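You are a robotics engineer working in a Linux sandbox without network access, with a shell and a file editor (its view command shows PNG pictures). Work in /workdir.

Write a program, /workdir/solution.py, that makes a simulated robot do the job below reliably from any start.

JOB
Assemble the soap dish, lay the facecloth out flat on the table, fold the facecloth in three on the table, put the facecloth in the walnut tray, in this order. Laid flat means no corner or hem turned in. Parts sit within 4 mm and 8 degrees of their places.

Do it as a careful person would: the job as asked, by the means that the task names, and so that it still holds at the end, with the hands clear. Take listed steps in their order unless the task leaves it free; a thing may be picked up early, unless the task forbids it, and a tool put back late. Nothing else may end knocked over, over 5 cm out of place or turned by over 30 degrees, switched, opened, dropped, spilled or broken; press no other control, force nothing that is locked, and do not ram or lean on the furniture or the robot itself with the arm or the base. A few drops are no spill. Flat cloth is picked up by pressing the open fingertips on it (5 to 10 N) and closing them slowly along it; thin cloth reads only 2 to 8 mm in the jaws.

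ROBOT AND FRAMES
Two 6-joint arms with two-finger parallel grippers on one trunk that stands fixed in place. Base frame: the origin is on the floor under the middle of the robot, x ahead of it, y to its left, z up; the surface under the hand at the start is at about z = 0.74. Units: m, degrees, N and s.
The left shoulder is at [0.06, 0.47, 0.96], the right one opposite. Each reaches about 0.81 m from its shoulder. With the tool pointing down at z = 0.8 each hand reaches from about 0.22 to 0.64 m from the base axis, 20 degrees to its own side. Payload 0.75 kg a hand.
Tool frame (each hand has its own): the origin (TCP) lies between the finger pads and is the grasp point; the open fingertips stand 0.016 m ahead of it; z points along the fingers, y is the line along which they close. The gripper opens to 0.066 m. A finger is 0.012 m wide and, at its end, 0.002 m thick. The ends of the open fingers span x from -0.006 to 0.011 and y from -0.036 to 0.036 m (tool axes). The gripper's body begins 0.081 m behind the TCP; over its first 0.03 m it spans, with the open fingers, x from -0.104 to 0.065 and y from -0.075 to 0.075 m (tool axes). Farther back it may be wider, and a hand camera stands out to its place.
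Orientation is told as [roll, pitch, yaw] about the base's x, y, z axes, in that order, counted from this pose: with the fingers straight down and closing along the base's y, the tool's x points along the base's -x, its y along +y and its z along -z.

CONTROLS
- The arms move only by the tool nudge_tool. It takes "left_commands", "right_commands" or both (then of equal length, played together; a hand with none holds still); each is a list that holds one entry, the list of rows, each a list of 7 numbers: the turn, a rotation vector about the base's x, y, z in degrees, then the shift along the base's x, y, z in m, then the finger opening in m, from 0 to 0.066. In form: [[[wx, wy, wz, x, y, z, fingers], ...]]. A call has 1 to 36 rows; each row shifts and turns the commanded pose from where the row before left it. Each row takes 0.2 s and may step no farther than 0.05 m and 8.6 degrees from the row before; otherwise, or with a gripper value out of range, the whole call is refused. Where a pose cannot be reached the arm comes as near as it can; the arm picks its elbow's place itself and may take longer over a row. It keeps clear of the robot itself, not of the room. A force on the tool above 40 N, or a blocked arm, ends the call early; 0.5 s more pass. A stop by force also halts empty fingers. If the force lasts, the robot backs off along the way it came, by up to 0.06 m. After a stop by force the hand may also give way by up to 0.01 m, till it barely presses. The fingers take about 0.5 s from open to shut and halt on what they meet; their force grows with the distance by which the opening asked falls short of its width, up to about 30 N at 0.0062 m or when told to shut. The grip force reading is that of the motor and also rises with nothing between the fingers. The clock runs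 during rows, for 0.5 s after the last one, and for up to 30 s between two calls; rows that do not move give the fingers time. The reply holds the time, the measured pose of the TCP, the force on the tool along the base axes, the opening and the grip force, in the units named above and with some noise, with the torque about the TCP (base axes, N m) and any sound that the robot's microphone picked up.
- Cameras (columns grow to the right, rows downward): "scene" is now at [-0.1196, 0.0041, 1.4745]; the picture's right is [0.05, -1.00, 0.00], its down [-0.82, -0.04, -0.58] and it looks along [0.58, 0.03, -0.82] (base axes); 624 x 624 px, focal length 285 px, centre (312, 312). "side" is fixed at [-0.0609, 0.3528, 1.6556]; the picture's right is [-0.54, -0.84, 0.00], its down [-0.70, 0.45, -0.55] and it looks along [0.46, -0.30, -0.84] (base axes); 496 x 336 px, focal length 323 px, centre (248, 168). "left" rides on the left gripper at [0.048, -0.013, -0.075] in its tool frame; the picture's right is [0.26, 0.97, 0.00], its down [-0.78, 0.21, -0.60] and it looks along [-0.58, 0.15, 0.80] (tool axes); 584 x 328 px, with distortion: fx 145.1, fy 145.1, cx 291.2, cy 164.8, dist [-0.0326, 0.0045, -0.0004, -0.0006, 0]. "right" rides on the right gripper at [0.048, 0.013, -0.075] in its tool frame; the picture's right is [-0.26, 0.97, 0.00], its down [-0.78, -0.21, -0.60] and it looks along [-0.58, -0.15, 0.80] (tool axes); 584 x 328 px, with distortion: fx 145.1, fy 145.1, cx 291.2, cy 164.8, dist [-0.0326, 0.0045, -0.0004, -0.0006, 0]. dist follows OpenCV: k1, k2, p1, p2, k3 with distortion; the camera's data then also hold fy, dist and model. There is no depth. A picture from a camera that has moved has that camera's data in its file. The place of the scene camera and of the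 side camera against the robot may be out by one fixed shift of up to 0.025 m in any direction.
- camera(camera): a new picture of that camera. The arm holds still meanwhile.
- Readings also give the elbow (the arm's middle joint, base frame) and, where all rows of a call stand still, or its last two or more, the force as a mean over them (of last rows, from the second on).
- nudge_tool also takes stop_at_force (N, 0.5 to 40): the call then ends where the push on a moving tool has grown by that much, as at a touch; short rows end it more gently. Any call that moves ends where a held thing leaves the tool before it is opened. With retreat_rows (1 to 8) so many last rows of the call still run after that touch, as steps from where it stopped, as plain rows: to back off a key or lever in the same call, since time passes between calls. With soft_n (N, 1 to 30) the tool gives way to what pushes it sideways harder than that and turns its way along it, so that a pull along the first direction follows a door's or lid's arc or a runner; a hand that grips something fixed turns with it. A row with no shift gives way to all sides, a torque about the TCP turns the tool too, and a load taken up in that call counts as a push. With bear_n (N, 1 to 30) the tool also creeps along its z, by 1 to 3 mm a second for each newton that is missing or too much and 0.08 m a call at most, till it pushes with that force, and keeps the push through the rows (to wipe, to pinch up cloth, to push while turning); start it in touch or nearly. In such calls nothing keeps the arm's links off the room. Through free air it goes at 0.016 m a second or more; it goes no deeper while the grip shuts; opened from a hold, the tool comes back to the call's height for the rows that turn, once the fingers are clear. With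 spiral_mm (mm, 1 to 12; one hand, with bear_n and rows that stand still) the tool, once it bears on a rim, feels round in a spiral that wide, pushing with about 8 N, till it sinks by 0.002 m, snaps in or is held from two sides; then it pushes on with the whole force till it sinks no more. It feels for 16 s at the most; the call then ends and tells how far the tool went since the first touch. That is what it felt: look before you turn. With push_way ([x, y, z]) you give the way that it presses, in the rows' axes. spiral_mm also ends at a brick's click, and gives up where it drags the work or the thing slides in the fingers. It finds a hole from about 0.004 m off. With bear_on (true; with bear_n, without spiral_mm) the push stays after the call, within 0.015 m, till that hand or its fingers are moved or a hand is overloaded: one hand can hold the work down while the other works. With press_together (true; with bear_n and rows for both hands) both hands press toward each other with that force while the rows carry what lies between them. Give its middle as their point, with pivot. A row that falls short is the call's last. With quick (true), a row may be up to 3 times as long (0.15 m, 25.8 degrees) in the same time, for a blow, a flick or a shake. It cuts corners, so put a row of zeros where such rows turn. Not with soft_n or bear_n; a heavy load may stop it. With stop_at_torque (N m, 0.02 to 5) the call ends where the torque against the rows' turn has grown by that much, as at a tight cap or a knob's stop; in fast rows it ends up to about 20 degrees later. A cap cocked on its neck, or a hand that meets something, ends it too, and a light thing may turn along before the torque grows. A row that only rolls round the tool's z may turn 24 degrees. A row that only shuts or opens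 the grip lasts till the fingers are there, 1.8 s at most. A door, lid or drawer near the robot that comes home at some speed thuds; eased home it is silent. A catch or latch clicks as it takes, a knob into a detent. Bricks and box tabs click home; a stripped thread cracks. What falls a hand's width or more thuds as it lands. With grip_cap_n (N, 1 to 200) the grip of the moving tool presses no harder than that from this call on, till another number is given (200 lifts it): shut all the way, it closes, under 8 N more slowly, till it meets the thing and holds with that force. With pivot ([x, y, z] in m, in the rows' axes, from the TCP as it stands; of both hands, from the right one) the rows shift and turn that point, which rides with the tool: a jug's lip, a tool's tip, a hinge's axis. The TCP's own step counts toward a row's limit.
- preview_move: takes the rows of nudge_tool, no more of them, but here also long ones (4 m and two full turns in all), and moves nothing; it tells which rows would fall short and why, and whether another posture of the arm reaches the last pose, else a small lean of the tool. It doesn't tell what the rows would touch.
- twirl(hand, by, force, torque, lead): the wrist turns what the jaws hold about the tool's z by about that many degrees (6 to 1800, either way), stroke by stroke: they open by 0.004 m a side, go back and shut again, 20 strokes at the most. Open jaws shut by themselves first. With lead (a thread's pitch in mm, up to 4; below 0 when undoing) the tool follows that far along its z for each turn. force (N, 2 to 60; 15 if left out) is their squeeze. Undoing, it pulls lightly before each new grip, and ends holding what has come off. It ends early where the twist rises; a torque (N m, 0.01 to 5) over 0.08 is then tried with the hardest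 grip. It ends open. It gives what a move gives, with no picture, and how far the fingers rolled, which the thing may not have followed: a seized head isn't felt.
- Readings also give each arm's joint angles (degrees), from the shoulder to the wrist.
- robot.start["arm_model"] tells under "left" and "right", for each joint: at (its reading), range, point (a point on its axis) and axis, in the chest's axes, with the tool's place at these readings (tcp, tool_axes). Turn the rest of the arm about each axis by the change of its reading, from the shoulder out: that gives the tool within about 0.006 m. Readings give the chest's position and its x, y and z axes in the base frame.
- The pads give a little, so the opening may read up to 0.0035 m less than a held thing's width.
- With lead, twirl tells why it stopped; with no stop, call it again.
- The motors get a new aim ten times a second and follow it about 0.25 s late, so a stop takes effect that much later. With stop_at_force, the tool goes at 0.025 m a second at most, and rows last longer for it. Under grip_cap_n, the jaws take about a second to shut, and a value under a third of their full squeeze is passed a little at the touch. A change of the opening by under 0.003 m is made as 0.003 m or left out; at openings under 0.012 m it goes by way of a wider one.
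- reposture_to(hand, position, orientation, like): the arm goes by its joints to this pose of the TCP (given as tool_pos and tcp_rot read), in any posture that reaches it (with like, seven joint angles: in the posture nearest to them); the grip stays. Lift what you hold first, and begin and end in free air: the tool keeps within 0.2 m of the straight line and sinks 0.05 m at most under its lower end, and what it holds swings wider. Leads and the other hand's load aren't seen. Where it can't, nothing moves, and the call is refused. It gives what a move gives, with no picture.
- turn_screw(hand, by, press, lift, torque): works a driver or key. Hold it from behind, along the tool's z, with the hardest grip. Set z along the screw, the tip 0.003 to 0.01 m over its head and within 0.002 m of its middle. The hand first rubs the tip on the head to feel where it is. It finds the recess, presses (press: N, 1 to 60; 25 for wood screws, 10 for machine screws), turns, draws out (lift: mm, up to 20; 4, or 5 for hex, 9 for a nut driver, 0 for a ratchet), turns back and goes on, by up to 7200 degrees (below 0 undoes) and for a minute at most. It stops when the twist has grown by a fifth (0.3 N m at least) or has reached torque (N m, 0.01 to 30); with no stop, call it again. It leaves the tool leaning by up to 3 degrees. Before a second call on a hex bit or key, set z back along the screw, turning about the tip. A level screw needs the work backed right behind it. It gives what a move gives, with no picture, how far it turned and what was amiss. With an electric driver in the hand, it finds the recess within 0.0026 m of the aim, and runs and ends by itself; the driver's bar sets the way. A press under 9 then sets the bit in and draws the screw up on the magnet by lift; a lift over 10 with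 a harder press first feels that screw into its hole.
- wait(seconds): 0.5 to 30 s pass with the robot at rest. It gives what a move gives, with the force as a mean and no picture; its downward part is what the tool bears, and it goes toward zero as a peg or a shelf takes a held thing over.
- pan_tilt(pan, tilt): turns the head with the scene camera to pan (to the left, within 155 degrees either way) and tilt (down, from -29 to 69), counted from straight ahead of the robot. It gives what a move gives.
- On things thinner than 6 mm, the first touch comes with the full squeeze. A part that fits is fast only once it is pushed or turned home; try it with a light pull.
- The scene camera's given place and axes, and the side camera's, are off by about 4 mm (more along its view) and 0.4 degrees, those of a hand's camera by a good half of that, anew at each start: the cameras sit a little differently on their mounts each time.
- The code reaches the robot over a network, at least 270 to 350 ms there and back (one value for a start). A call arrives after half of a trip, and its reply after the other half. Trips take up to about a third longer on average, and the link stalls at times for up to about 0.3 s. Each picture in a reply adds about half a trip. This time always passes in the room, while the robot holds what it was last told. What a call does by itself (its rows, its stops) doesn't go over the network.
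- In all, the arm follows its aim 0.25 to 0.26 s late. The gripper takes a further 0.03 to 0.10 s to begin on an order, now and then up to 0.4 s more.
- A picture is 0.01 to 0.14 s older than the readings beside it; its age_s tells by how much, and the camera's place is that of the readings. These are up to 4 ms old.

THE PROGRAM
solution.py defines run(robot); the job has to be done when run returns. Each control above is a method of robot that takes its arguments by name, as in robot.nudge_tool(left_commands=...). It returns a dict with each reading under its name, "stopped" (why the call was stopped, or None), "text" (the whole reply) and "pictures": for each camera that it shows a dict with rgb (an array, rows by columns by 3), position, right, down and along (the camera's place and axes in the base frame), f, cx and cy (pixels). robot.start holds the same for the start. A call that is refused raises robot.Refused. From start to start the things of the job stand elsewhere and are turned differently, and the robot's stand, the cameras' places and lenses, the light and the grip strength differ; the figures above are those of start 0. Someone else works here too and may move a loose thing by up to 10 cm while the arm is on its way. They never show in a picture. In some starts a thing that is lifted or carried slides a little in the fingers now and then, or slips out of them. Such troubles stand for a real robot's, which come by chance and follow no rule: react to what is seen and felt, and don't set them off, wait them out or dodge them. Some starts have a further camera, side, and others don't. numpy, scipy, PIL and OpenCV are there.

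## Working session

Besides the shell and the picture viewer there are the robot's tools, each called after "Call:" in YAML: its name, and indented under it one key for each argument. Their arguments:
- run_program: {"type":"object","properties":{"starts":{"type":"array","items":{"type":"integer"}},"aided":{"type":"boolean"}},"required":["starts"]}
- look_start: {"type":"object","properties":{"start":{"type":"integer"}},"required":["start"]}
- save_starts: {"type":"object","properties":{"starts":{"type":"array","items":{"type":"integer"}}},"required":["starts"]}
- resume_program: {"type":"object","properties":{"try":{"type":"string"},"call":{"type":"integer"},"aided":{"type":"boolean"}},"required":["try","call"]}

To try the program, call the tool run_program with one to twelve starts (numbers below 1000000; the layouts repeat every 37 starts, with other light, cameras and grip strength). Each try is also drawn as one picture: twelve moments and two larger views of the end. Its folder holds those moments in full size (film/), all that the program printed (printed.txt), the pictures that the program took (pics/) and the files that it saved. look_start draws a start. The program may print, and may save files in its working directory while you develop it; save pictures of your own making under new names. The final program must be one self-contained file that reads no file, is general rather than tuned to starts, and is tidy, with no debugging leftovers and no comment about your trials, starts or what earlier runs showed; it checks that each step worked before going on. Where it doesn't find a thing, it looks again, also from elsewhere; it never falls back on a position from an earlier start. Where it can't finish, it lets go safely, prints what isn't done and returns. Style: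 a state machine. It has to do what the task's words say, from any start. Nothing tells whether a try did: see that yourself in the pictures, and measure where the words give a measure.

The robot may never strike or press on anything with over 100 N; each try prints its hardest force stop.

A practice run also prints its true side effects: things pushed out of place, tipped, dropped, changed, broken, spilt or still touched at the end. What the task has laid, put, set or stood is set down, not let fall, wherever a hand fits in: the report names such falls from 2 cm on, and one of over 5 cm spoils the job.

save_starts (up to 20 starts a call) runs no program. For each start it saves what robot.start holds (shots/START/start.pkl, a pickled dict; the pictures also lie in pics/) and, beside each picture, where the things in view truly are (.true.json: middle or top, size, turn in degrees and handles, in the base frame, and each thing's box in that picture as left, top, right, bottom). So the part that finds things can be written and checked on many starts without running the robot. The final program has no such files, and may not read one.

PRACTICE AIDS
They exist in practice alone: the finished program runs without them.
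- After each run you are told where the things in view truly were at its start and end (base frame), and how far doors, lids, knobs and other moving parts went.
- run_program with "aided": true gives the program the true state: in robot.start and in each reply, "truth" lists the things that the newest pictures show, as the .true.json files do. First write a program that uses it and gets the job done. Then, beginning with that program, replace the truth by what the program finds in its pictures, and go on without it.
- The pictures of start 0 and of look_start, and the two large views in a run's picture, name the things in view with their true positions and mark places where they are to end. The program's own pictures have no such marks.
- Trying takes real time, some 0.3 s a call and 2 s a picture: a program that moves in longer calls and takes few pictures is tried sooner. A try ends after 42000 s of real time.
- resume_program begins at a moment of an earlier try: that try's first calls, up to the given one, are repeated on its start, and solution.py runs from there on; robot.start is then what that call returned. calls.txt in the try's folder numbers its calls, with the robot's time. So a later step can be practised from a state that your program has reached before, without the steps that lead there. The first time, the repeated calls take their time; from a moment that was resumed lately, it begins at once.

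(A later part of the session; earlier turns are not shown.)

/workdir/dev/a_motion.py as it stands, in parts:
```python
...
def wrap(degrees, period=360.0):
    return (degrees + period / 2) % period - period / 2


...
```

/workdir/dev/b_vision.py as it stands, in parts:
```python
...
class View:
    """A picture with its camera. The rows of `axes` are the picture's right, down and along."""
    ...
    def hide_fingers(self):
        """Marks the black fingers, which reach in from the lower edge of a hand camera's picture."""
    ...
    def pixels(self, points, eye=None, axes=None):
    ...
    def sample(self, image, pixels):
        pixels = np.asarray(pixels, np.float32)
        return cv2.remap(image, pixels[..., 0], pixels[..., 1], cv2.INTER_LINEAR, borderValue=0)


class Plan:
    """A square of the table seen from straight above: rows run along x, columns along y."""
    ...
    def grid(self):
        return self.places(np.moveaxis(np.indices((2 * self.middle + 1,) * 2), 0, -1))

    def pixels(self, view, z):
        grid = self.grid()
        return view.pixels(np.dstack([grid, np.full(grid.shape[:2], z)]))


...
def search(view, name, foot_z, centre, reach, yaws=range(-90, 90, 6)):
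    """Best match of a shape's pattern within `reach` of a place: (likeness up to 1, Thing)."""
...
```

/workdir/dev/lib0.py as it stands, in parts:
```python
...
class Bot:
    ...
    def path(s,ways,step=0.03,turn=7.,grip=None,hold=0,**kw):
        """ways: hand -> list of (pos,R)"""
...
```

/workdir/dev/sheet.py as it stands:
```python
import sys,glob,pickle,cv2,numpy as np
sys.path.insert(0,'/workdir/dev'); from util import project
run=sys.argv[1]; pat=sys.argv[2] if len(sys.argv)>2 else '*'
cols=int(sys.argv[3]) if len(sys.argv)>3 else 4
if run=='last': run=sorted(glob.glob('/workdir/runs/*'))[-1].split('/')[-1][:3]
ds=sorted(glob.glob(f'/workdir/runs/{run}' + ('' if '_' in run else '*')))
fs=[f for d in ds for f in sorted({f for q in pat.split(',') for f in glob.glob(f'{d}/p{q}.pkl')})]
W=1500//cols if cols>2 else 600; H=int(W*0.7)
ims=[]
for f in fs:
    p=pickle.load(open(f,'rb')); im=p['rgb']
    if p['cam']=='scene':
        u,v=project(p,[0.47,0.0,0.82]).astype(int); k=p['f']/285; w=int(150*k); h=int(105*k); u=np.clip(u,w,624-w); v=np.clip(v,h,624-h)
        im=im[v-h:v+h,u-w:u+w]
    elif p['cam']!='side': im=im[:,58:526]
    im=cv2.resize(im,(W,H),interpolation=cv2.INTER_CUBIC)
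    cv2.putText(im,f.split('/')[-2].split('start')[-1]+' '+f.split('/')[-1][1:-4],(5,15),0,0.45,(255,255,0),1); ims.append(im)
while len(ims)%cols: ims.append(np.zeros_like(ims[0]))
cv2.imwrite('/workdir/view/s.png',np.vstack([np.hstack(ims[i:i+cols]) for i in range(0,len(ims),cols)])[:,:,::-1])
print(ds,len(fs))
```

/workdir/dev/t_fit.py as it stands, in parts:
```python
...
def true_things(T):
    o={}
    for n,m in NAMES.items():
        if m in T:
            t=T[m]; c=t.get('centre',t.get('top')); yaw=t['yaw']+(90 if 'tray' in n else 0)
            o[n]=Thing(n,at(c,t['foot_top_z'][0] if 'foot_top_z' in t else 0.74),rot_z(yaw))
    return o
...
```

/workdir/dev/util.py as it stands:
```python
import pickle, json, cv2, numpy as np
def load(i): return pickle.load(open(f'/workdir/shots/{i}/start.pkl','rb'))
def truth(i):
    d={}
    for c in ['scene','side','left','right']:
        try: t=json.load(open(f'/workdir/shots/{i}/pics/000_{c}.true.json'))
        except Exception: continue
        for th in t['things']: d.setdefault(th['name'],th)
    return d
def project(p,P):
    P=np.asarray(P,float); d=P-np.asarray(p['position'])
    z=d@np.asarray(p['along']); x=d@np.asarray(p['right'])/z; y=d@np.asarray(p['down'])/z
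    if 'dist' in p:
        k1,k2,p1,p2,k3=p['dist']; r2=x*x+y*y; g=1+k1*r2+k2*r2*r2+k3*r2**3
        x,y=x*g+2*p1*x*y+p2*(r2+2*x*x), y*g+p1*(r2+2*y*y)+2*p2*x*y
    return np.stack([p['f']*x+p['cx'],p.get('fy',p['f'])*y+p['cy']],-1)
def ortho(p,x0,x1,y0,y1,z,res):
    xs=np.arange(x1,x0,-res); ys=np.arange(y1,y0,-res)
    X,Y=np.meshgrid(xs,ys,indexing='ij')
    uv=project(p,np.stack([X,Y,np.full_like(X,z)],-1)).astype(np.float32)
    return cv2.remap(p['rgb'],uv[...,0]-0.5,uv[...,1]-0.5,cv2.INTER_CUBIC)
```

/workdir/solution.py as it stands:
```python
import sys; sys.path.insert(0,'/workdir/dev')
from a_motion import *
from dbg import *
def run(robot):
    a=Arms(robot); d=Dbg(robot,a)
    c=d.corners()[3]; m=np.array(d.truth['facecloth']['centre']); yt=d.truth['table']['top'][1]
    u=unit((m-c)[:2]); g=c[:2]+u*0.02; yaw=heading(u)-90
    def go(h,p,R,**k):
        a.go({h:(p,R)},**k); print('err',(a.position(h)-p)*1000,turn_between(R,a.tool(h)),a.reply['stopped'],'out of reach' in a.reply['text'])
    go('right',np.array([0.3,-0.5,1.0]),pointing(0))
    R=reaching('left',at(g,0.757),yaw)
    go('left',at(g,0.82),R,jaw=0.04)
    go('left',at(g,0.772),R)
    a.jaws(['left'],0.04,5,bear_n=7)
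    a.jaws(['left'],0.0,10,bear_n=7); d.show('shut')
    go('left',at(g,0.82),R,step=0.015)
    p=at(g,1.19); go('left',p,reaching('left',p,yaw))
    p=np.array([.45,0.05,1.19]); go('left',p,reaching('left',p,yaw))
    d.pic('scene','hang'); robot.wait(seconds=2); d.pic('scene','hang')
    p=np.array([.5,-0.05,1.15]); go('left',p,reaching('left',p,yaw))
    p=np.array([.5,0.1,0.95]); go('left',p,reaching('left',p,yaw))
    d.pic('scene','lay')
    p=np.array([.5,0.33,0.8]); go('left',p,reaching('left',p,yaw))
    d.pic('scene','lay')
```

```bash
cd /workdir; cat runs/005_start4/solution.py; python3 dev/t_fit.py 005_start4 005_start6
```

```text
import sys; sys.path.insert(0,'/workdir/dev')
from lib0 import *
def run(robot):
    b=Bot(robot); rng=np.random.default_rng(1)
    T={t['name']:t for t in robot.start['truth']}
    cmd={h:(b.pos(h),b.rot(h)) for h in SH}
    log=[]
    def goto(tg):
        d={h:np.r_[Rot.from_matrix(tg[h][1]@cmd[h][1].T).as_rotvec(degrees=True),tg[h][0]-cmd[h][0]] for h in tg}
        n=max(1,int(np.ceil(max(max(np.linalg.norm(v[:3])/7,np.linalg.norm(v[3:])/.03) for v in d.values()))))
        before={h:ik(h,b.pos(h),b.rot(h)) for h in tg}
        b.send({h:[list(d[h]/n)+[.066]]*n for h in tg})
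        for h in tg:
            cmd[h]=tg[h]
            log.append((h,before[h],ik(h,*cmd[h]),ik(h,b.pos(h),b.rot(h)),b.r[h+'_force'],b.r[h+'_wrist_torque'],b.r[h+'_joint angles'],b.r['text']))
    g=np.array(T['grey soap tray']['centre']); w=np.array(T['walnut tray']['centre'])
    goto({'right':(np.r_[w[:2],1.0],down(0))})
    b.pic('scene')
    for i in range(24):
        pl=np.r_[g[:2]+[rng.uniform(0.0,0.12),rng.uniform(-.13,.1)],rng.uniform(.82,.92)]
        if i>=16: pl=np.r_[g[:2]+[rng.uniform(0.15,0.25),rng.uniform(-.2,.0)],rng.uniform(.85,.95)]
        pr=np.r_[w[:2]+[rng.uniform(-0.03,0.2),rng.uniform(-.05,.2)],rng.uniform(.83,1.0)]
        goto({'left':(pl,down(rng.uniform(-30,30),rng.uniform(0,15)+(15 if i>=16 else 0),180)),'right':(pr,reach('right',pr,rng.uniform(-40,40),.55))})
        b.pic('left')
        if i%2: b.pic('right')
    pickle.dump(log,open('log.pkl','wb'))
4/p001_left_.pkl {'dish': 0.36, 'rack': 0.42, 'soap': 0.79} 
4/p002_left_.pkl {'dish': 0.56, 'rack': 0.67, 'soap': 0.68} [0.52 0.84 0.7  0.3 ] dp [ -2.87 -12.91  -5.6 ] dr [-1.73 -0.71  6.94] dq [-1.63  0.34  1.   -2.02 -2.86 -7.2 ] t 0.45 0.03
4/p004_left_.pkl {'dish': 0.82, 'rack': 0.4, 'soap': 0.37} 
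4/p005_left_.pkl {'dish': 0.81, 'rack': 0.33, 'soap': 0.34} 
4/p007_left_.pkl {'dish': 0.73, 'rack': 0.74, 'soap': 0.5} [0.65 1.   0.35 0.73] dp [-0.93 -5.8   1.1 ] dr [-5.25  1.54  6.92] dq [ 2.68 -0.68  0.96 -7.04 -1.56  0.42] t 0.46 0.03
4/p008_left_.pkl {'dish': 0.64, 'rack': 0.71, 'soap': 0.64} [0.53 1.   0.64 0.64] dp [ 0.29 -4.83  0.57] dr [-5.93  1.79  6.21] dq [ 2.89 -0.37  0.71 -7.2  -1.33  0.51] t 0.47 0.03
4/p010_left_.pkl {'dish': 0.81, 'rack': 0.39, 'soap': 0.49} 
4/p011_left_.pkl {'dish': 0.34, 'rack': 0.44, 'soap': 0.64} 
4/p013_left_.pkl {'dish': 0.62, 'rack': 0.61, 'soap': 0.51} [0.51 1.   0.73 0.58] dp [ 0.05 -5.15 -0.09] dr [-5.78  1.34  6.02] dq [ 2.53 -0.55  1.39 -6.79 -1.94 -0.01] t 0.46 0.03
4/p014_left_.pkl {'dish': 0.45, 'rack': 0.61, 'soap': 0.79} [0.41 0.96 0.91 0.62] dp [ 0.94 -6.14  0.47] dr [-4.59  0.21  7.28] dq [ 2.24 -0.47  0.81 -6.5  -1.63 -0.3 ] t 0.47 0.03
4/p016_left_.pkl {'dish': 0.66, 'rack': 0.5, 'soap': 0.54} 
4/p017_left_.pkl {'dish': 0.44, 'rack': 0.61, 'soap': 0.67} [0.35 0.71 0.99 0.61] dp [ 0.56 -5.85  1.08] dr [-5.28  0.29  6.68] dq [ 2.3  -0.75  1.21 -6.57 -1.95 -0.27] t 0.46 0.03
4/p019_left_.pkl {'dish': 0.45, 'rack': 0.37, 'soap': 0.44} 
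4/p020_left_.pkl {'dish': 0.54, 'rack': 0.72, 'soap': 0.69} [0.42 1.   0.96 0.69] dp [ 0.4  -6.26  0.94] dr [-5.16  0.59  6.89] dq [ 2.37 -0.61  0.95 -6.65 -1.68 -0.19] t 0.45 0.03
4/p022_left_.pkl {'dish': 0.78, 'rack': 0.41, 'soap': 0.28} 
4/p023_left_.pkl {'dish': 0.49, 'rack': 0.67, 'soap': 0.65} [0.34 0.85 0.97 0.65] dp [ 0.37 -5.76  0.61] dr [-5.89  1.08  6.04] dq [ 2.55 -0.46  0.81 -6.82 -1.52 -0.02] t 0.45 0.03
6/p001_left_.pkl {'dish': 0.26, 'rack': 0.36, 'soap': 0.61} 
6/p002_left_.pkl {'dish': 0.79, 'rack': 0.63, 'soap': 0.71} [0.66 0.85 0.88 0.67] dp [ 1.07  1.67 -2.1 ] dr [ 1.03  0.34 -2.32] dq [-0.04  0.74 -0.55  0.77  0.78  1.82] t 0.47 0.03
6/p004_left_.pkl {'dish': 0.83, 'rack': 0.68, 'soap': 0.33} [1.   0.98 0.34 0.75] dp [ 2.16  2.74 -2.93] dr [ 0.56 -0.02 -2.26] dq [ 0.14  0.52 -0.25  0.72  0.39  2.11] t 0.47 0.03
6/p005_left_.pkl {'dish': 0.83, 'rack': 0.66, 'soap': 0.56} [1.   0.95 0.9  0.78] dp [ 2.29  2.52 -2.99] dr [ 0.64 -0.05 -2.17] dq [ 0.12  0.54 -0.31  0.71  0.45  2.07] t 0.47 0.03
6/p007_left_.pkl {'dish': 0.78, 'rack': 0.78, 'soap': 0.59} [0.59 1.   0.81 0.68] dp [ 1.7   2.23 -2.57] dr [ 0.84  0.29 -2.35] dq [ 0.13  0.72 -0.51  0.65  0.71  2.09] t 0.47 0.03
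6/p008_left_.pkl {'dish': 0.61, 'rack': 0.8, 'soap': 0.64} [0.43 1.   0.82 0.64] dp [ 1.96  2.09 -2.45] dr [ 0.93  0.28 -2.25] dq [ 0.11  0.74 -0.63  0.65  0.78  2.07] t 0.47 0.03
6/p010_left_.pkl {'dish': 0.85, 'rack': 0.66, 'soap': 0.54} [1.   1.   0.9  0.87] dp [ 1.47  1.72 -2.9 ] dr [ 1.14 -0.33 -2.25] dq [-0.13  0.56 -0.34  0.98  0.52  1.8 ] t 0.47 0.03
6/p011_left_.pkl {'dish': 0.24, 'rack': 0.36, 'soap': 0.6} 
6/p013_left_.pkl {'dish': 0.51, 'rack': 0.74, 'soap': 0.57} 
6/p014_left_.pkl {'dish': 0.64, 'rack': 0.51, 'soap': 0.7} [0.44 0.8  0.68 0.72] dp [-0.03  1.26 -1.42] dr [ 0.98  0.38 -2.37] dq [-0.27  0.62 -0.61  0.97  1.    1.42] t 0.46 0.03
6/p016_left_.pkl {'dish': 0.67, 'rack': 0.52, 'soap': 0.33} 
6/p017_left_.pkl {'dish': 0.65, 'rack': 0.61, 'soap': 0.59} [0.53 0.67 0.29 0.62] dp [ 0.15  1.12 -1.41] dr [ 0.83  0.18 -2.24] dq [-0.27  0.52 -0.55  0.95  0.79  1.44] t 0.46 0.03
6/p019_left_.pkl {'dish': 0.44, 'rack': 0.53, 'soap': 0.49} 
6/p020_left_.pkl {'dish': 0.76, 'rack': 0.68, 'soap': 0.68} [0.69 0.94 0.78 0.62] dp [ 0.06  1.3  -1.62] dr [ 0.92  0.2  -2.25] dq [-0.27  0.55 -0.49  0.96  0.78  1.41] t 0.46 0.03
6/p022_left_.pkl {'dish': 0.77, 'rack': 0.44, 'soap': 0.2} 
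6/p023_left_.pkl {'dish': 0.57, 'rack': 0.69, 'soap': 0.69} [0.34 0.69 0.82 0.57] dp [-1.52  1.2  -1.3 ] dr [ 1.01 -0.61 -2.27] dq [-0.6  -0.11  0.43  1.35 -0.13  1.14] t 0.46 0.03
```

View /workdir/view/s.png

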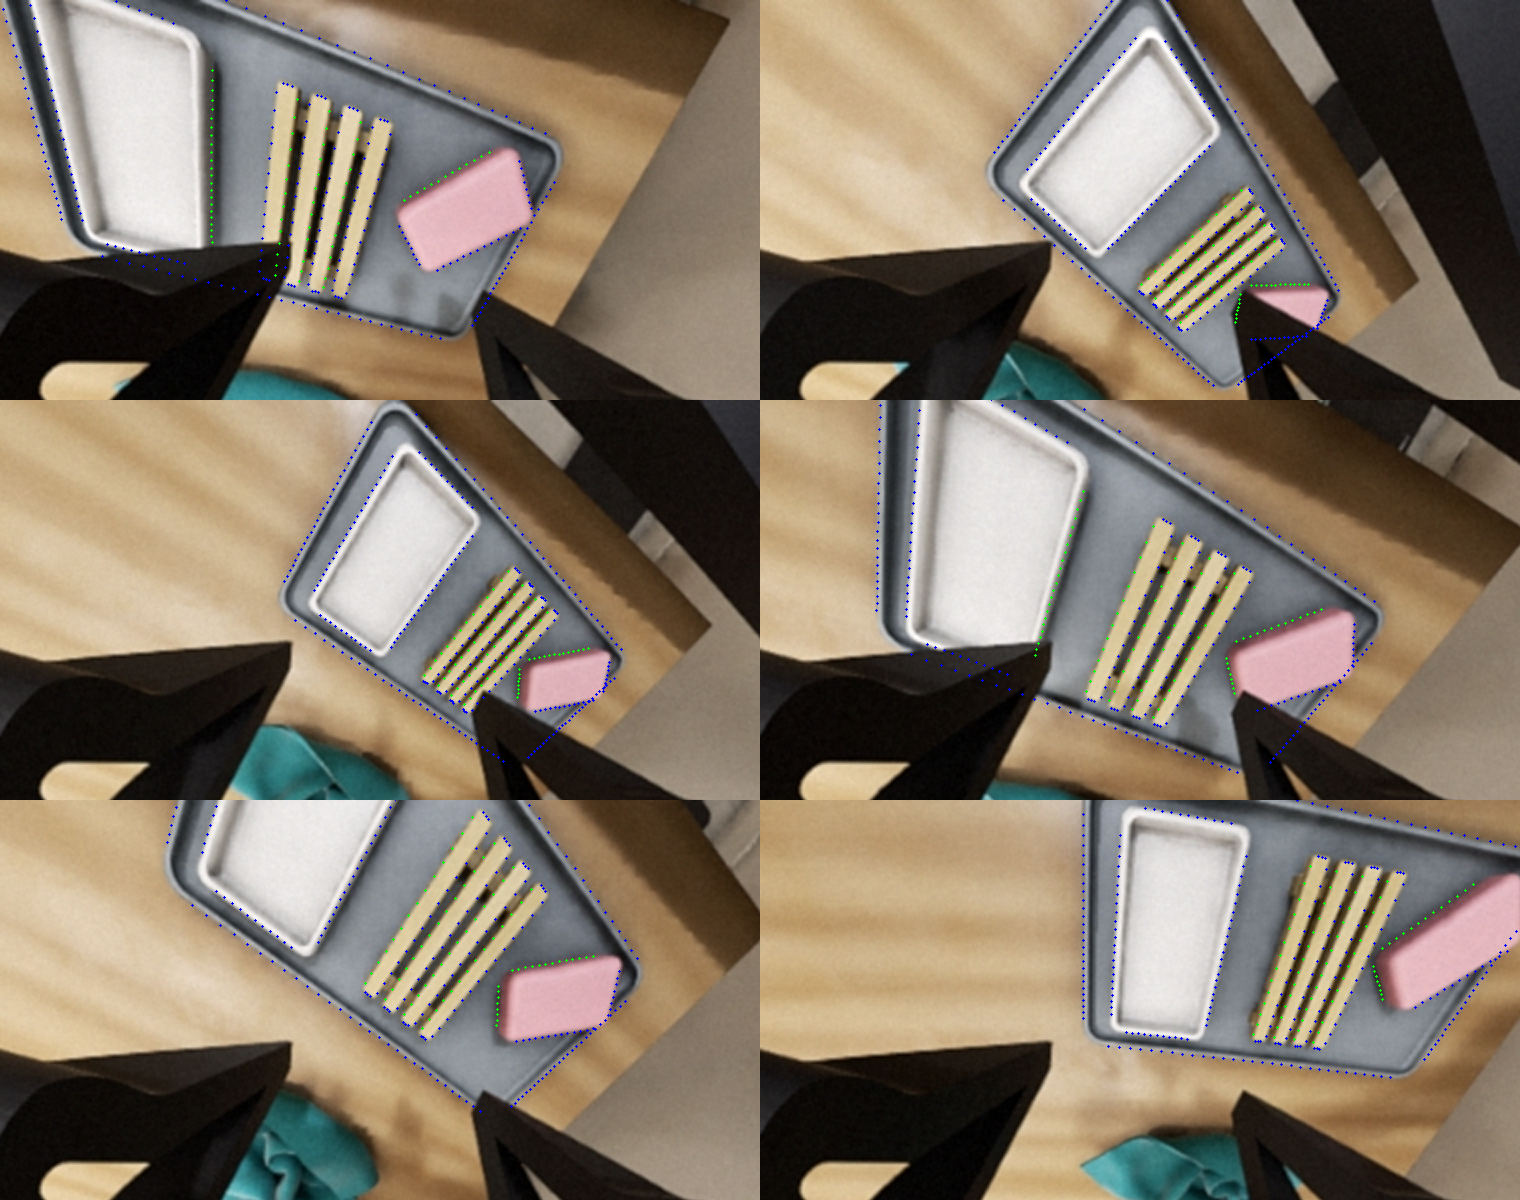

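```bash
cd /workdir; cat > dev/t_search.py <<'E'
import sys; sys.path.insert(0,'/workdir/dev')
from b_vision import *
from util import *
from t_fit import true_things
import time
for i in range(37):
    s=load(i); T=true_things(truth(i)); v=View(s['pictures']['scene']); out=[]
    t0=time.time()
    for n,c,r,z in (('walnut tray',(.42,0),.6,.74),('grey tray',(.42,0),.6,.74),('dish',None,.2,.746),('rack',None,.2,.746),('soap',None,.2,.746)):
        if c is None: c=T['grey tray'].foot
        sc,t=search(v,n,z,c,r)
        out.append('%s %.2f %4d %3d'%(n[:4],sc,np.linalg.norm(t.foot-T[n].foot)*1000,wrap(t.yaw-T[n].yaw,180)) if n in T else n[:4]+' none')
    print(i,' | '.join(out),'%.1f'%(time.time()-t0),np.round(s['left_tool_pos'],2),np.round(s['right_tool_pos'],2),np.round([s['left_tcp_rot'][2],s['right_tcp_rot'][2]]))
E
python3 dev/t_search.py
```

```text
0 waln 0.38  439  40 | grey 0.40  300  61 | dish 0.86   17   1 | rack 0.61   14   1 | soap 0.64   16   1 2.8 [0.4  0.42 1.07] [ 0.35 -0.    0.96] [0. 0.]
1 waln 0.42 1048  82 | grey 0.44  275  84 | dish 0.81   14   0 | rack 0.54   12   0 | soap 0.69   14   0 3.0 [0.42 0.25 1.02] [ 0.29 -0.05  1.06] [-0.  0.]
2 waln 0.37   74  13 | grey 0.35  279  88 | dish 0.85   15  -2 | rack 0.55   12  -1 | soap 0.60   10   4 2.7 [0.35 0.33 1.05] [ 0.35 -0.03  0.96] [-0.  0.]
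3 waln 0.43  956 -63 | grey 0.47  306  87 | dish 0.87   14   3 | rack 0.66   13   3 | soap 0.72    8   3 2.7 [0.31 0.17 1.06] [ 0.28 -0.09  1.07] [0. 0.]
4 waln 0.43  136 -58 | grey 0.42   11   4 | dish 0.88   16  -2 | rack 0.59   19  -2 | soap 0.64   18   4 2.8 [0.36 0.34 1.03] [0.35 0.01 0.95] [-0.  0.]
5 waln 0.51 1091 -79 | grey 0.53  266  88 | dish 0.85   17  -2 | rack 0.63   17  -2 | soap 0.69   18   4 2.7 [0.35 0.24 1.06] [ 0.39 -0.14  0.98] [0. 0.]
6 waln 0.42   33   2 | grey 0.45  273  79 | dish 0.88   12   1 | rack 0.65   12   1 | soap 0.57    7   9 2.7 [0.36 0.21 1.05] [ 0.34 -0.08  0.98] [0. 0.]
7 waln 0.35  112 -85 | grey 0.48   16   0 | dish 0.90   18   0 | rack 0.60   14   0 | soap 0.59   11  -4 2.7 [0.34 0.31 1.02] [ 0.29 -0.04  1.07] [-0.  0.]
8 waln 0.42   21   2 | grey 0.42  296  89 | dish 0.66    4  -1 | rack 0.56    8  -1 | soap 0.72   11  -1 2.7 [0.41 0.28 1.  ] [ 0.35 -0.07  1.03] [0. 0.]
9 waln 0.37 1136 -88 | grey 0.41  280  79 | dish 0.89    8   1 | rack 0.63    6   1 | soap 0.65   12   1 2.8 [0.39 0.32 1.05] [ 0.35 -0.    0.95] [0. 0.]
10 waln 0.39   54   4 | grey 0.38  281  27 | dish 0.86   19   3 | rack 0.55   18   3 | soap 0.57   15  -3 2.7 [0.35 0.36 1.04] [ 0.35 -0.02  0.96] [-0.  0.]
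11 waln 0.45 1102 -77 | grey 0.37  249  82 | dish 0.86   12  -2 | rack 0.43  279  14 | soap 0.59   10   4 2.7 [0.38 0.34 1.01] [ 0.35 -0.05  1.  ] [0. 0.]
12 waln 0.33  539  75 | grey 0.43  774 -43 | dish 0.91   14  -1 | rack 0.61   16  -1 | soap 0.69   10  -1 2.7 [0.36 0.31 1.05] [0.29 0.01 1.04] [0. 0.]
13 waln 0.35   64 -23 | grey 0.43  302  85 | dish 0.92   19   1 | rack 0.70   17   1 | soap 0.77   19   1 2.7 [0.37 0.2  0.98] [ 0.35 -0.07  0.99] [0. 0.]
14 waln 0.46 1007  84 | grey 0.51  267  89 | dish 0.89   11  -1 | rack 0.65    8  -1 | soap 0.58   11  -1 2.7 [0.36 0.22 1.04] [ 0.28 -0.07  1.07] [0. 0.]
15 waln 0.48   37   3 | grey 0.41  290 -87 | dish 0.89   18   3 | rack 0.61   20   3 | soap 0.53   13   3 2.7 [0.37 0.32 0.99] [ 0.29 -0.04  1.05] [-0.  0.]
16 waln 0.37 1009  83 | grey 0.43   12   2 | dish 0.89    6   2 | rack 0.65    6   2 | soap 0.69    3   2 2.7 [0.37 0.33 1.  ] [ 0.35 -0.    0.95] [0. 0.]
17 waln 0.42   44  -3 | grey 0.41  264 -83 | dish 0.88    7   1 | rack 0.63    4   1 | soap 0.66    7   1 2.8 [0.41 0.25 0.99] [ 0.35 -0.07  1.01] [0. 0.]
18 waln 0.40  824 -31 | grey 0.58  272  89 | dish 0.69   11  -1 | rack 0.43    7  -1 | soap 0.52   10   5 2.7 [0.28 0.08 1.05] [ 0.31 -0.17  1.09] [-0.  0.]
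19 waln 0.41  499  30 | grey 0.41    6   3 | dish 0.86   10  -3 | rack 0.55   13  -3 | soap 0.56   11  -3 2.7 [0.37 0.42 1.01] [0.35 0.   0.96] [-0.  0.]
20 waln 0.41 1066  11 | grey 0.47  280  85 | dish 0.81   13   1 | rack 0.58   16   1 | soap 0.58   10   1 2.8 [0.31 0.18 1.07] [ 0.34 -0.09  1.04] [-0.  0.]
21 waln 0.43   28   2 | grey 0.41   12  -7 | dish 0.89   14  -1 | rack 0.63   13  -1 | soap 0.65   16   5 2.8 [0.39 0.33 1.07] [ 0.35 -0.03  0.96] [0. 0.]
22 waln 0.50  501  24 | grey 0.38  256 -66 | dish 0.77   13   0 | rack 0.58   10   0 | soap 0.57   18   0 2.8 [0.35 0.31 1.05] [0.35 0.01 0.95] [0. 0.]
23 waln 0.33  887 -67 | grey 0.46    7   3 | dish 0.85    7   3 | rack 0.60    6   3 | soap 0.62    5   3 3.0 [0.41 0.38 1.06] [ 0.35 -0.    0.95] [0. 0.]
24 waln 0.34   31   0 | grey 0.40  257  87 | dish 0.88    8  -3 | rack 0.63   10  -3 | soap 0.69    6   3 2.8 [0.37 0.3  1.08] [ 0.35 -0.06  1.03] [-0.  0.]
25 waln 0.36   54   7 | grey 0.45  259  87 | dish 0.89   18  -3 | rack 0.64   16  -3 | soap 0.71   17   3 2.9 [0.37 0.27 1.07] [ 0.33 -0.12  1.02] [0. 0.]
26 waln 0.40 1141  82 | grey 0.39  265  88 | dish 0.87   15   4 | rack 0.59   18  -2 | soap 0.66   14   4 2.9 [0.43 0.33 1.  ] [ 0.29 -0.04  1.08] [0. 0.]
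27 waln 0.28   54  54 | grey 0.40  273  86 | dish 0.58   19   2 | rack 0.52   21   2 | soap 0.58   17   2 2.9 [0.44 0.3  1.03] [ 0.35 -0.03  0.96] [-0.  0.]
28 waln 0.34   61  11 | grey 0.35  276  84 | dish 0.82   12   0 | rack 0.59   11   0 | soap 0.60    7   0 3.0 [0.39 0.41 0.98] [ 0.35 -0.06  1.03] [0. 0.]
29 waln 0.34  538 -81 | grey 0.39  726  -6 | dish 0.90   14   0 | rack 0.63   19   0 | soap 0.65   14   0 2.8 [0.32 0.33 1.02] [ 0.35 -0.01  0.99] [0. 0.]
30 waln 0.45   40   2 | grey 0.34  168   0 | dish 0.86   10   0 | rack 0.61   10   0 | soap 0.66   12   0 2.8 [0.41 0.37 1.03] [ 0.29 -0.05  1.06] [-0.  0.]
31 waln 0.47   16   4 | grey 0.46   20  -6 | dish 0.89   17   0 | rack 0.62   15   0 | soap 0.65   13   0 2.9 [0.32 0.27 1.08] [ 0.35 -0.04  0.98] [-0.  0.]
32 waln 0.36  928  80 | grey 0.47   14  -1 | dish 0.87   11  -1 | rack 0.62    8  -1 | soap 0.63    9   0 2.9 [0.43 0.37 1.07] [ 0.35 -0.04  0.98] [-0.  0.]
33 waln 0.65  574  86 | grey 0.53    7   3 | dish 0.81   16  -3 | rack 0.58   14  -3 | soap 0.57   18  -3 2.8 [0.31 0.17 1.08] [ 0.33 -0.11  1.  ] [-0.  0.]
34 waln 0.35   52   4 | grey 0.35  234  89 | dish 0.88   12  -1 | rack 0.65   10  -1 | soap 0.67   14   3 2.8 [0.33 0.26 1.04] [ 0.35 -0.03  0.96] [-0.  0.]
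35 waln 0.41  981 -83 | grey 0.39  272  86 | dish 0.89   12   2 | rack 0.61    9  -1 | soap 0.62   15   2 2.8 [0.36 0.31 1.  ] [0.35 0.   0.95] [0. 0.]
36 waln 0.38  910 -26 | grey 0.51  262  88 | dish 0.88   17  -2 | rack 0.61   15  -2 | soap 0.59    9   1 2.7 [0.38 0.18 0.98] [ 0.34 -0.11  1.02] [0. 0.]
```

```bash
cd /workdir; cat > dev/t_col.py <<'E'
import sys; sys.path.insert(0,'/workdir/dev')
from b_vision import *
from util import *
from t_fit import true_things
import glob,pickle
def rows(p,T,cam):
    v=View(p); pl=Plan((.45,-.1),.4,.004); G=pl.grid()
    if cam!='scene': v.hide_fingers()
    px=pl.pixels(v,.745); S=v.sample(v.shades,px); ok=(v.sample(v.clear,px)>.99)&(G[...,0]>.22)&(G[...,0]<.66)
    if ok.sum()<500: return
    wood=ok&(S[...,2]>.15)&(S[...,0]>4.6)
    ref=np.median(S[wood],0)
    o={'ref':ref}
    for n in ('walnut tray','grey tray'):
        if n not in T: continue
        L=(G-T[n].foot[:2])@T[n].axes[:2,:2]; m=(np.abs(L)<T[n].shape.size[:2]/2-.03).all(-1)&ok&(S[...,0]>3.9)
        if m.sum()>100: o[n]=np.percentile(S[m]-ref,[10,50,90],axis=0).T.ravel()
    o['wood']=np.percentile(S[wood]-ref,[3,50,97],axis=0).T.ravel()
    return o
for i in range(0,37,2):
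  for cam in ('scene','right'):
    o=rows(load(i)['pictures'][cam],true_things(truth(i)),cam)
    if o: print(i,cam,*[f'{k[:4]} {np.round(x,2)}' for k,x in o.items() if k!='grey tray'])
for f in sorted(glob.glob('runs/005_start[46]/p*right*.pkl'))[::3]:
    p=pickle.load(open(f,'rb')); o=rows(p,true_things(p['truth']),'r')
    if o: print(f[-22:],*[f'{k[:4]} {np.round(x,2)}' for k,x in o.items() if k!='grey tray'])
E
python3 dev/t_col.py; python3 dev/sheet.py 005 '00[369]_right*,01[258]_right*' 4
```

```text
0 scene ref [5.21 0.39 0.47] waln [-0.49 -0.38 -0.29  0.17  0.25  0.35 -0.23 -0.14 -0.03] wood [-0.54  0.    0.12 -0.08 -0.    0.34 -0.23 -0.    0.22]
0 right ref [5.09 0.32 0.53] waln [-0.78 -0.6  -0.46  0.32  0.39  0.45 -0.08  0.03  0.11] wood [-0.41  0.    0.14 -0.1   0.    0.21 -0.21  0.    0.17]
2 scene ref [5.13 0.25 0.46] waln [-0.52 -0.42 -0.31  0.18  0.24  0.32 -0.22 -0.15 -0.08] wood [-0.49  0.    0.11 -0.08  0.    0.3  -0.21  0.    0.21]
2 right ref [5.24 0.26 0.58] waln [-0.73 -0.57 -0.45  0.29  0.38  0.45 -0.08  0.05  0.16] wood [-0.59  0.    0.14 -0.1   0.    0.4  -0.23  0.    0.19]
4 scene ref [5.15 0.28 0.54] waln [-1.   -0.52 -0.4  -0.2   0.27  0.33 -0.47 -0.22 -0.12] wood [-0.51  0.    0.12 -0.08  0.    0.3  -0.24  0.    0.21]
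4 right ref [5.14 0.35 0.66] waln [-0.89 -0.67 -0.51  0.35  0.44  0.49 -0.05  0.09  0.18] wood [-0.46  0.    0.13 -0.09  0.    0.24 -0.22  0.    0.17]
6 scene ref [5.18 0.22 0.41] waln [-0.56 -0.46 -0.38  0.21  0.28  0.37 -0.18 -0.11 -0.02] wood [-0.53  0.    0.12 -0.09  0.    0.34 -0.18  0.    0.26]
6 right ref [5.21 0.29 0.57] waln [-0.95 -0.73 -0.59  0.32  0.41  0.47 -0.05  0.09  0.18] wood [-0.54  0.    0.14 -0.11  0.    0.28 -0.2   0.    0.17]
8 scene ref [5.08 0.29 0.59] waln [-0.7  -0.54 -0.38  0.2   0.25  0.32 -0.28 -0.21 -0.15] wood [-0.42  0.    0.13 -0.11  0.    0.23 -0.22  0.    0.18]
8 right ref [5.16 0.21 0.52] waln [-0.93 -0.67 -0.5   0.26  0.33  0.4  -0.08  0.03  0.13] wood [-0.49  0.    0.15 -0.1   0.    0.29 -0.2   0.    0.21]
10 scene ref [5.15 0.38 0.53] waln [-0.56 -0.45 -0.37  0.18  0.26  0.36 -0.31 -0.23 -0.11] wood [-0.51  0.    0.12 -0.09  0.    0.32 -0.29  0.    0.2 ]
10 right ref [5.14 0.28 0.57] waln [-0.84 -0.66 -0.5   0.26  0.38  0.44 -0.07  0.04  0.12] wood [-0.46  0.    0.15 -0.11  0.    0.18 -0.22  0.    0.17]
12 scene ref [5.15 0.36 0.52] waln [-0.69 -0.55 -0.45  0.21  0.25  0.32 -0.2  -0.13 -0.04] wood [-0.52  0.    0.12 -0.09  0.    0.28 -0.16  0.    0.18]
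12 right ref [5.24 0.25 0.5 ] waln [-0.92 -0.74 -0.59  0.33  0.39  0.44  0.    0.08  0.16] wood [-0.5   0.    0.13 -0.09  0.    0.17 -0.16  0.    0.15]
14 scene ref [5.28 0.3  0.5 ] waln [-0.61 -0.48 -0.38  0.21  0.3   0.37 -0.21 -0.12 -0.03] wood [-0.6   0.    0.13 -0.11  0.    0.35 -0.21  0.    0.25]
14 right ref [5.26 0.26 0.54] waln [-0.78 -0.61 -0.47  0.34  0.41  0.46 -0.06  0.04  0.12] wood [-0.6   0.    0.13 -0.09  0.    0.4  -0.19  0.    0.2 ]
16 scene ref [5.02 0.32 0.62] waln [-0.67 -0.56 -0.46  0.21  0.27  0.33 -0.26 -0.18 -0.09] wood [-0.32  0.    0.13 -0.1   0.    0.14 -0.16  0.    0.18]
16 right ref [4.97 0.36 0.63] waln [-0.86 -0.73 -0.57  0.3   0.38  0.44 -0.06  0.05  0.15] wood [-0.26  0.    0.14 -0.11  0.    0.14 -0.19  0.    0.15]
18 scene ref [5.34 0.27 0.5 ] waln [-0.6  -0.48 -0.38  0.28  0.34  0.39 -0.1  -0.03  0.03] wood [-0.59  0.    0.11 -0.2   0.    0.34 -0.24  0.    0.33]
18 right ref [5.31 0.2  0.47] waln [-1.22 -0.64 -0.33  0.16  0.36  0.62 -0.02  0.11  0.52] wood [-0.57  0.    0.12 -0.07  0.    0.3  -0.18  0.    0.32]
20 scene ref [5.37 0.24 0.38] waln [-0.46 -0.37 -0.29  0.24  0.31  0.37 -0.12 -0.05  0.03] wood [-0.53  0.    0.09 -0.08  0.    0.36 -0.14  0.    0.27]
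20 right ref [5.45 0.16 0.45] waln [-0.63 -0.49 -0.37  0.38  0.46  0.53 -0.05  0.08  0.18] wood [-0.64  0.    0.1  -0.16  0.    0.52 -0.26  0.    0.28]
22 scene ref [5.3  0.36 0.47] waln [-1.   -0.4  -0.3  -0.13  0.24  0.29 -0.31 -0.12 -0.03] wood [-0.53  0.    0.09 -0.08  0.    0.28 -0.18  0.    0.26]
22 right ref [5.26 0.27 0.53] waln [-0.75 -0.54 -0.4   0.39  0.45  0.52  0.11  0.2   0.29] wood [-0.61  0.    0.12 -0.08  0.    0.48 -0.23  0.    0.27]
24 scene ref [5.25 0.26 0.48] waln [-0.58 -0.49 -0.39  0.22  0.28  0.36 -0.16 -0.09  0.02] wood [-0.58  0.    0.12 -0.08  0.    0.34 -0.17  0.    0.24]
24 right ref [5.21 0.41 0.62] waln [-0.83 -0.65 -0.49  0.36  0.42  0.48  0.03  0.13  0.22] wood [-0.56  0.    0.13 -0.08 -0.    0.39 -0.22  0.    0.3 ]
26 scene ref [5.16 0.28 0.5 ] waln [-0.56 -0.46 -0.37  0.21  0.27  0.33 -0.2  -0.13 -0.04] wood [-0.52  0.    0.12 -0.08  0.    0.31 -0.2   0.    0.22]
26 right ref [4.83 0.3  0.57] waln [-0.82 -0.66 -0.5   0.32  0.41  0.46 -0.07  0.06  0.16] wood [-0.17  0.    0.13 -0.08  0.    0.1  -0.2   0.    0.15]
28 scene ref [5.29 0.17 0.52] waln [-0.53 -0.42 -0.31  0.23  0.32  0.4  -0.14 -0.05  0.06] wood [-0.58  0.    0.12 -0.07  0.    0.38 -0.19  0.    0.25]
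28 right ref [5.08 0.24 0.63] waln [-0.76 -0.6  -0.44  0.34  0.4   0.46 -0.01  0.09  0.17] wood [-0.38  0.    0.13 -0.08  0.    0.18 -0.23  0.    0.23]
30 scene ref [5.14 0.34 0.56] waln [-0.62 -0.48 -0.35  0.18  0.26  0.33 -0.27 -0.2  -0.12] wood [-0.49 -0.    0.12 -0.09  0.    0.28 -0.25  0.    0.19]
30 right ref [5.19 0.28 0.58] waln [-0.68 -0.57 -0.46  0.28  0.35  0.41 -0.15 -0.03  0.07] wood [-0.54  0.    0.14 -0.1   0.    0.35 -0.19  0.    0.15]
32 scene ref [5.13 0.34 0.55] waln [-0.62 -0.51 -0.43  0.22  0.29  0.36 -0.25 -0.17 -0.09] wood [-0.49  0.    0.12 -0.1   0.    0.32 -0.2   0.    0.22]
32 right ref [5.22 0.33 0.58] waln [-0.83 -0.67 -0.54  0.36  0.42  0.47 -0.02  0.07  0.17] wood [-0.56  0.    0.14 -0.11  0.    0.38 -0.2   0.    0.16]
34 scene ref [5.19 0.17 0.39] waln [-0.63 -0.53 -0.44  0.19  0.27  0.34 -0.21 -0.12 -0.03] wood [-0.56 -0.    0.12 -0.09  0.    0.32 -0.17  0.    0.2 ]
34 right ref [5.22 0.35 0.5 ] waln [-0.87 -0.67 -0.5   0.27  0.37  0.44 -0.09  0.04  0.15] wood [-0.56  0.    0.14 -0.1   0.    0.33 -0.2   0.    0.17]
36 scene ref [5.27 0.24 0.41] waln [-0.48 -0.4  -0.31  0.22  0.28  0.35 -0.12 -0.05  0.02] wood [-0.55  0.    0.1  -0.08  0.    0.34 -0.15  0.    0.25]
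36 right ref [5.15 0.24 0.45] waln [-0.7  -0.53 -0.41  0.31  0.4   0.46  0.01  0.12  0.2 ] wood [-0.49  0.    0.12 -0.07 -0.    0.41 -0.19  0.    0.27]
start4/p003_right_.pkl ref [5.14 0.37 0.63] waln [-0.66 -0.43 -0.29  0.15  0.31  0.43 -0.19 -0.05  0.13] wood [-0.5  -0.    0.14 -0.1   0.    0.37 -0.21  0.    0.25]
start4/p012_right_.pkl ref [5.03 0.36 0.62] waln [-0.6  -0.42 -0.32  0.23  0.31  0.38 -0.17 -0.07  0.03] wood [-0.4   0.    0.15 -0.1   0.    0.33 -0.21  0.    0.24]
start4/p021_right_.pkl ref [5.12 0.35 0.59] waln [-0.69 -0.47 -0.35  0.22  0.33  0.44 -0.14 -0.02  0.13] wood [-0.49  0.    0.13 -0.09  0.    0.36 -0.18  0.    0.29]
start4/p030_right_.pkl ref [5.07 0.39 0.64] waln [-0.67 -0.51 -0.38  0.19  0.28  0.37 -0.24 -0.14  0.01] wood [-0.44 -0.    0.15 -0.1   0.    0.25 -0.28  0.    0.21]
start6/p003_right_.pkl ref [5.2  0.31 0.56] waln [-0.71 -0.54 -0.4   0.25  0.31  0.42 -0.13 -0.04  0.12] wood [-0.56  0.    0.14 -0.11  0.    0.36 -0.19  0.    0.21]
start6/p012_right_.pkl ref [5.11 0.29 0.53] waln [-0.62 -0.45 -0.3   0.2   0.29  0.36 -0.16 -0.06  0.04] wood [-0.47  0.    0.16 -0.11  0.    0.33 -0.21  0.    0.22]
start6/p021_right_.pkl ref [5.16 0.27 0.51] waln [-0.74 -0.56 -0.44  0.27  0.34  0.43 -0.09 -0.01  0.12] wood [-0.53  0.    0.13 -0.09  0.    0.36 -0.15  0.    0.25]
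start6/p030_right_.pkl ref [5.13 0.3  0.52] waln [-0.67 -0.56 -0.46  0.15  0.27  0.36 -0.18 -0.06  0.08] wood [-0.51 -0.    0.12 -0.08  0.    0.32 -0.2   0.    0.16]
['/workdir/runs/005_start1', '/workdir/runs/005_start4', '/workdir/runs/005_start6'] 12
```

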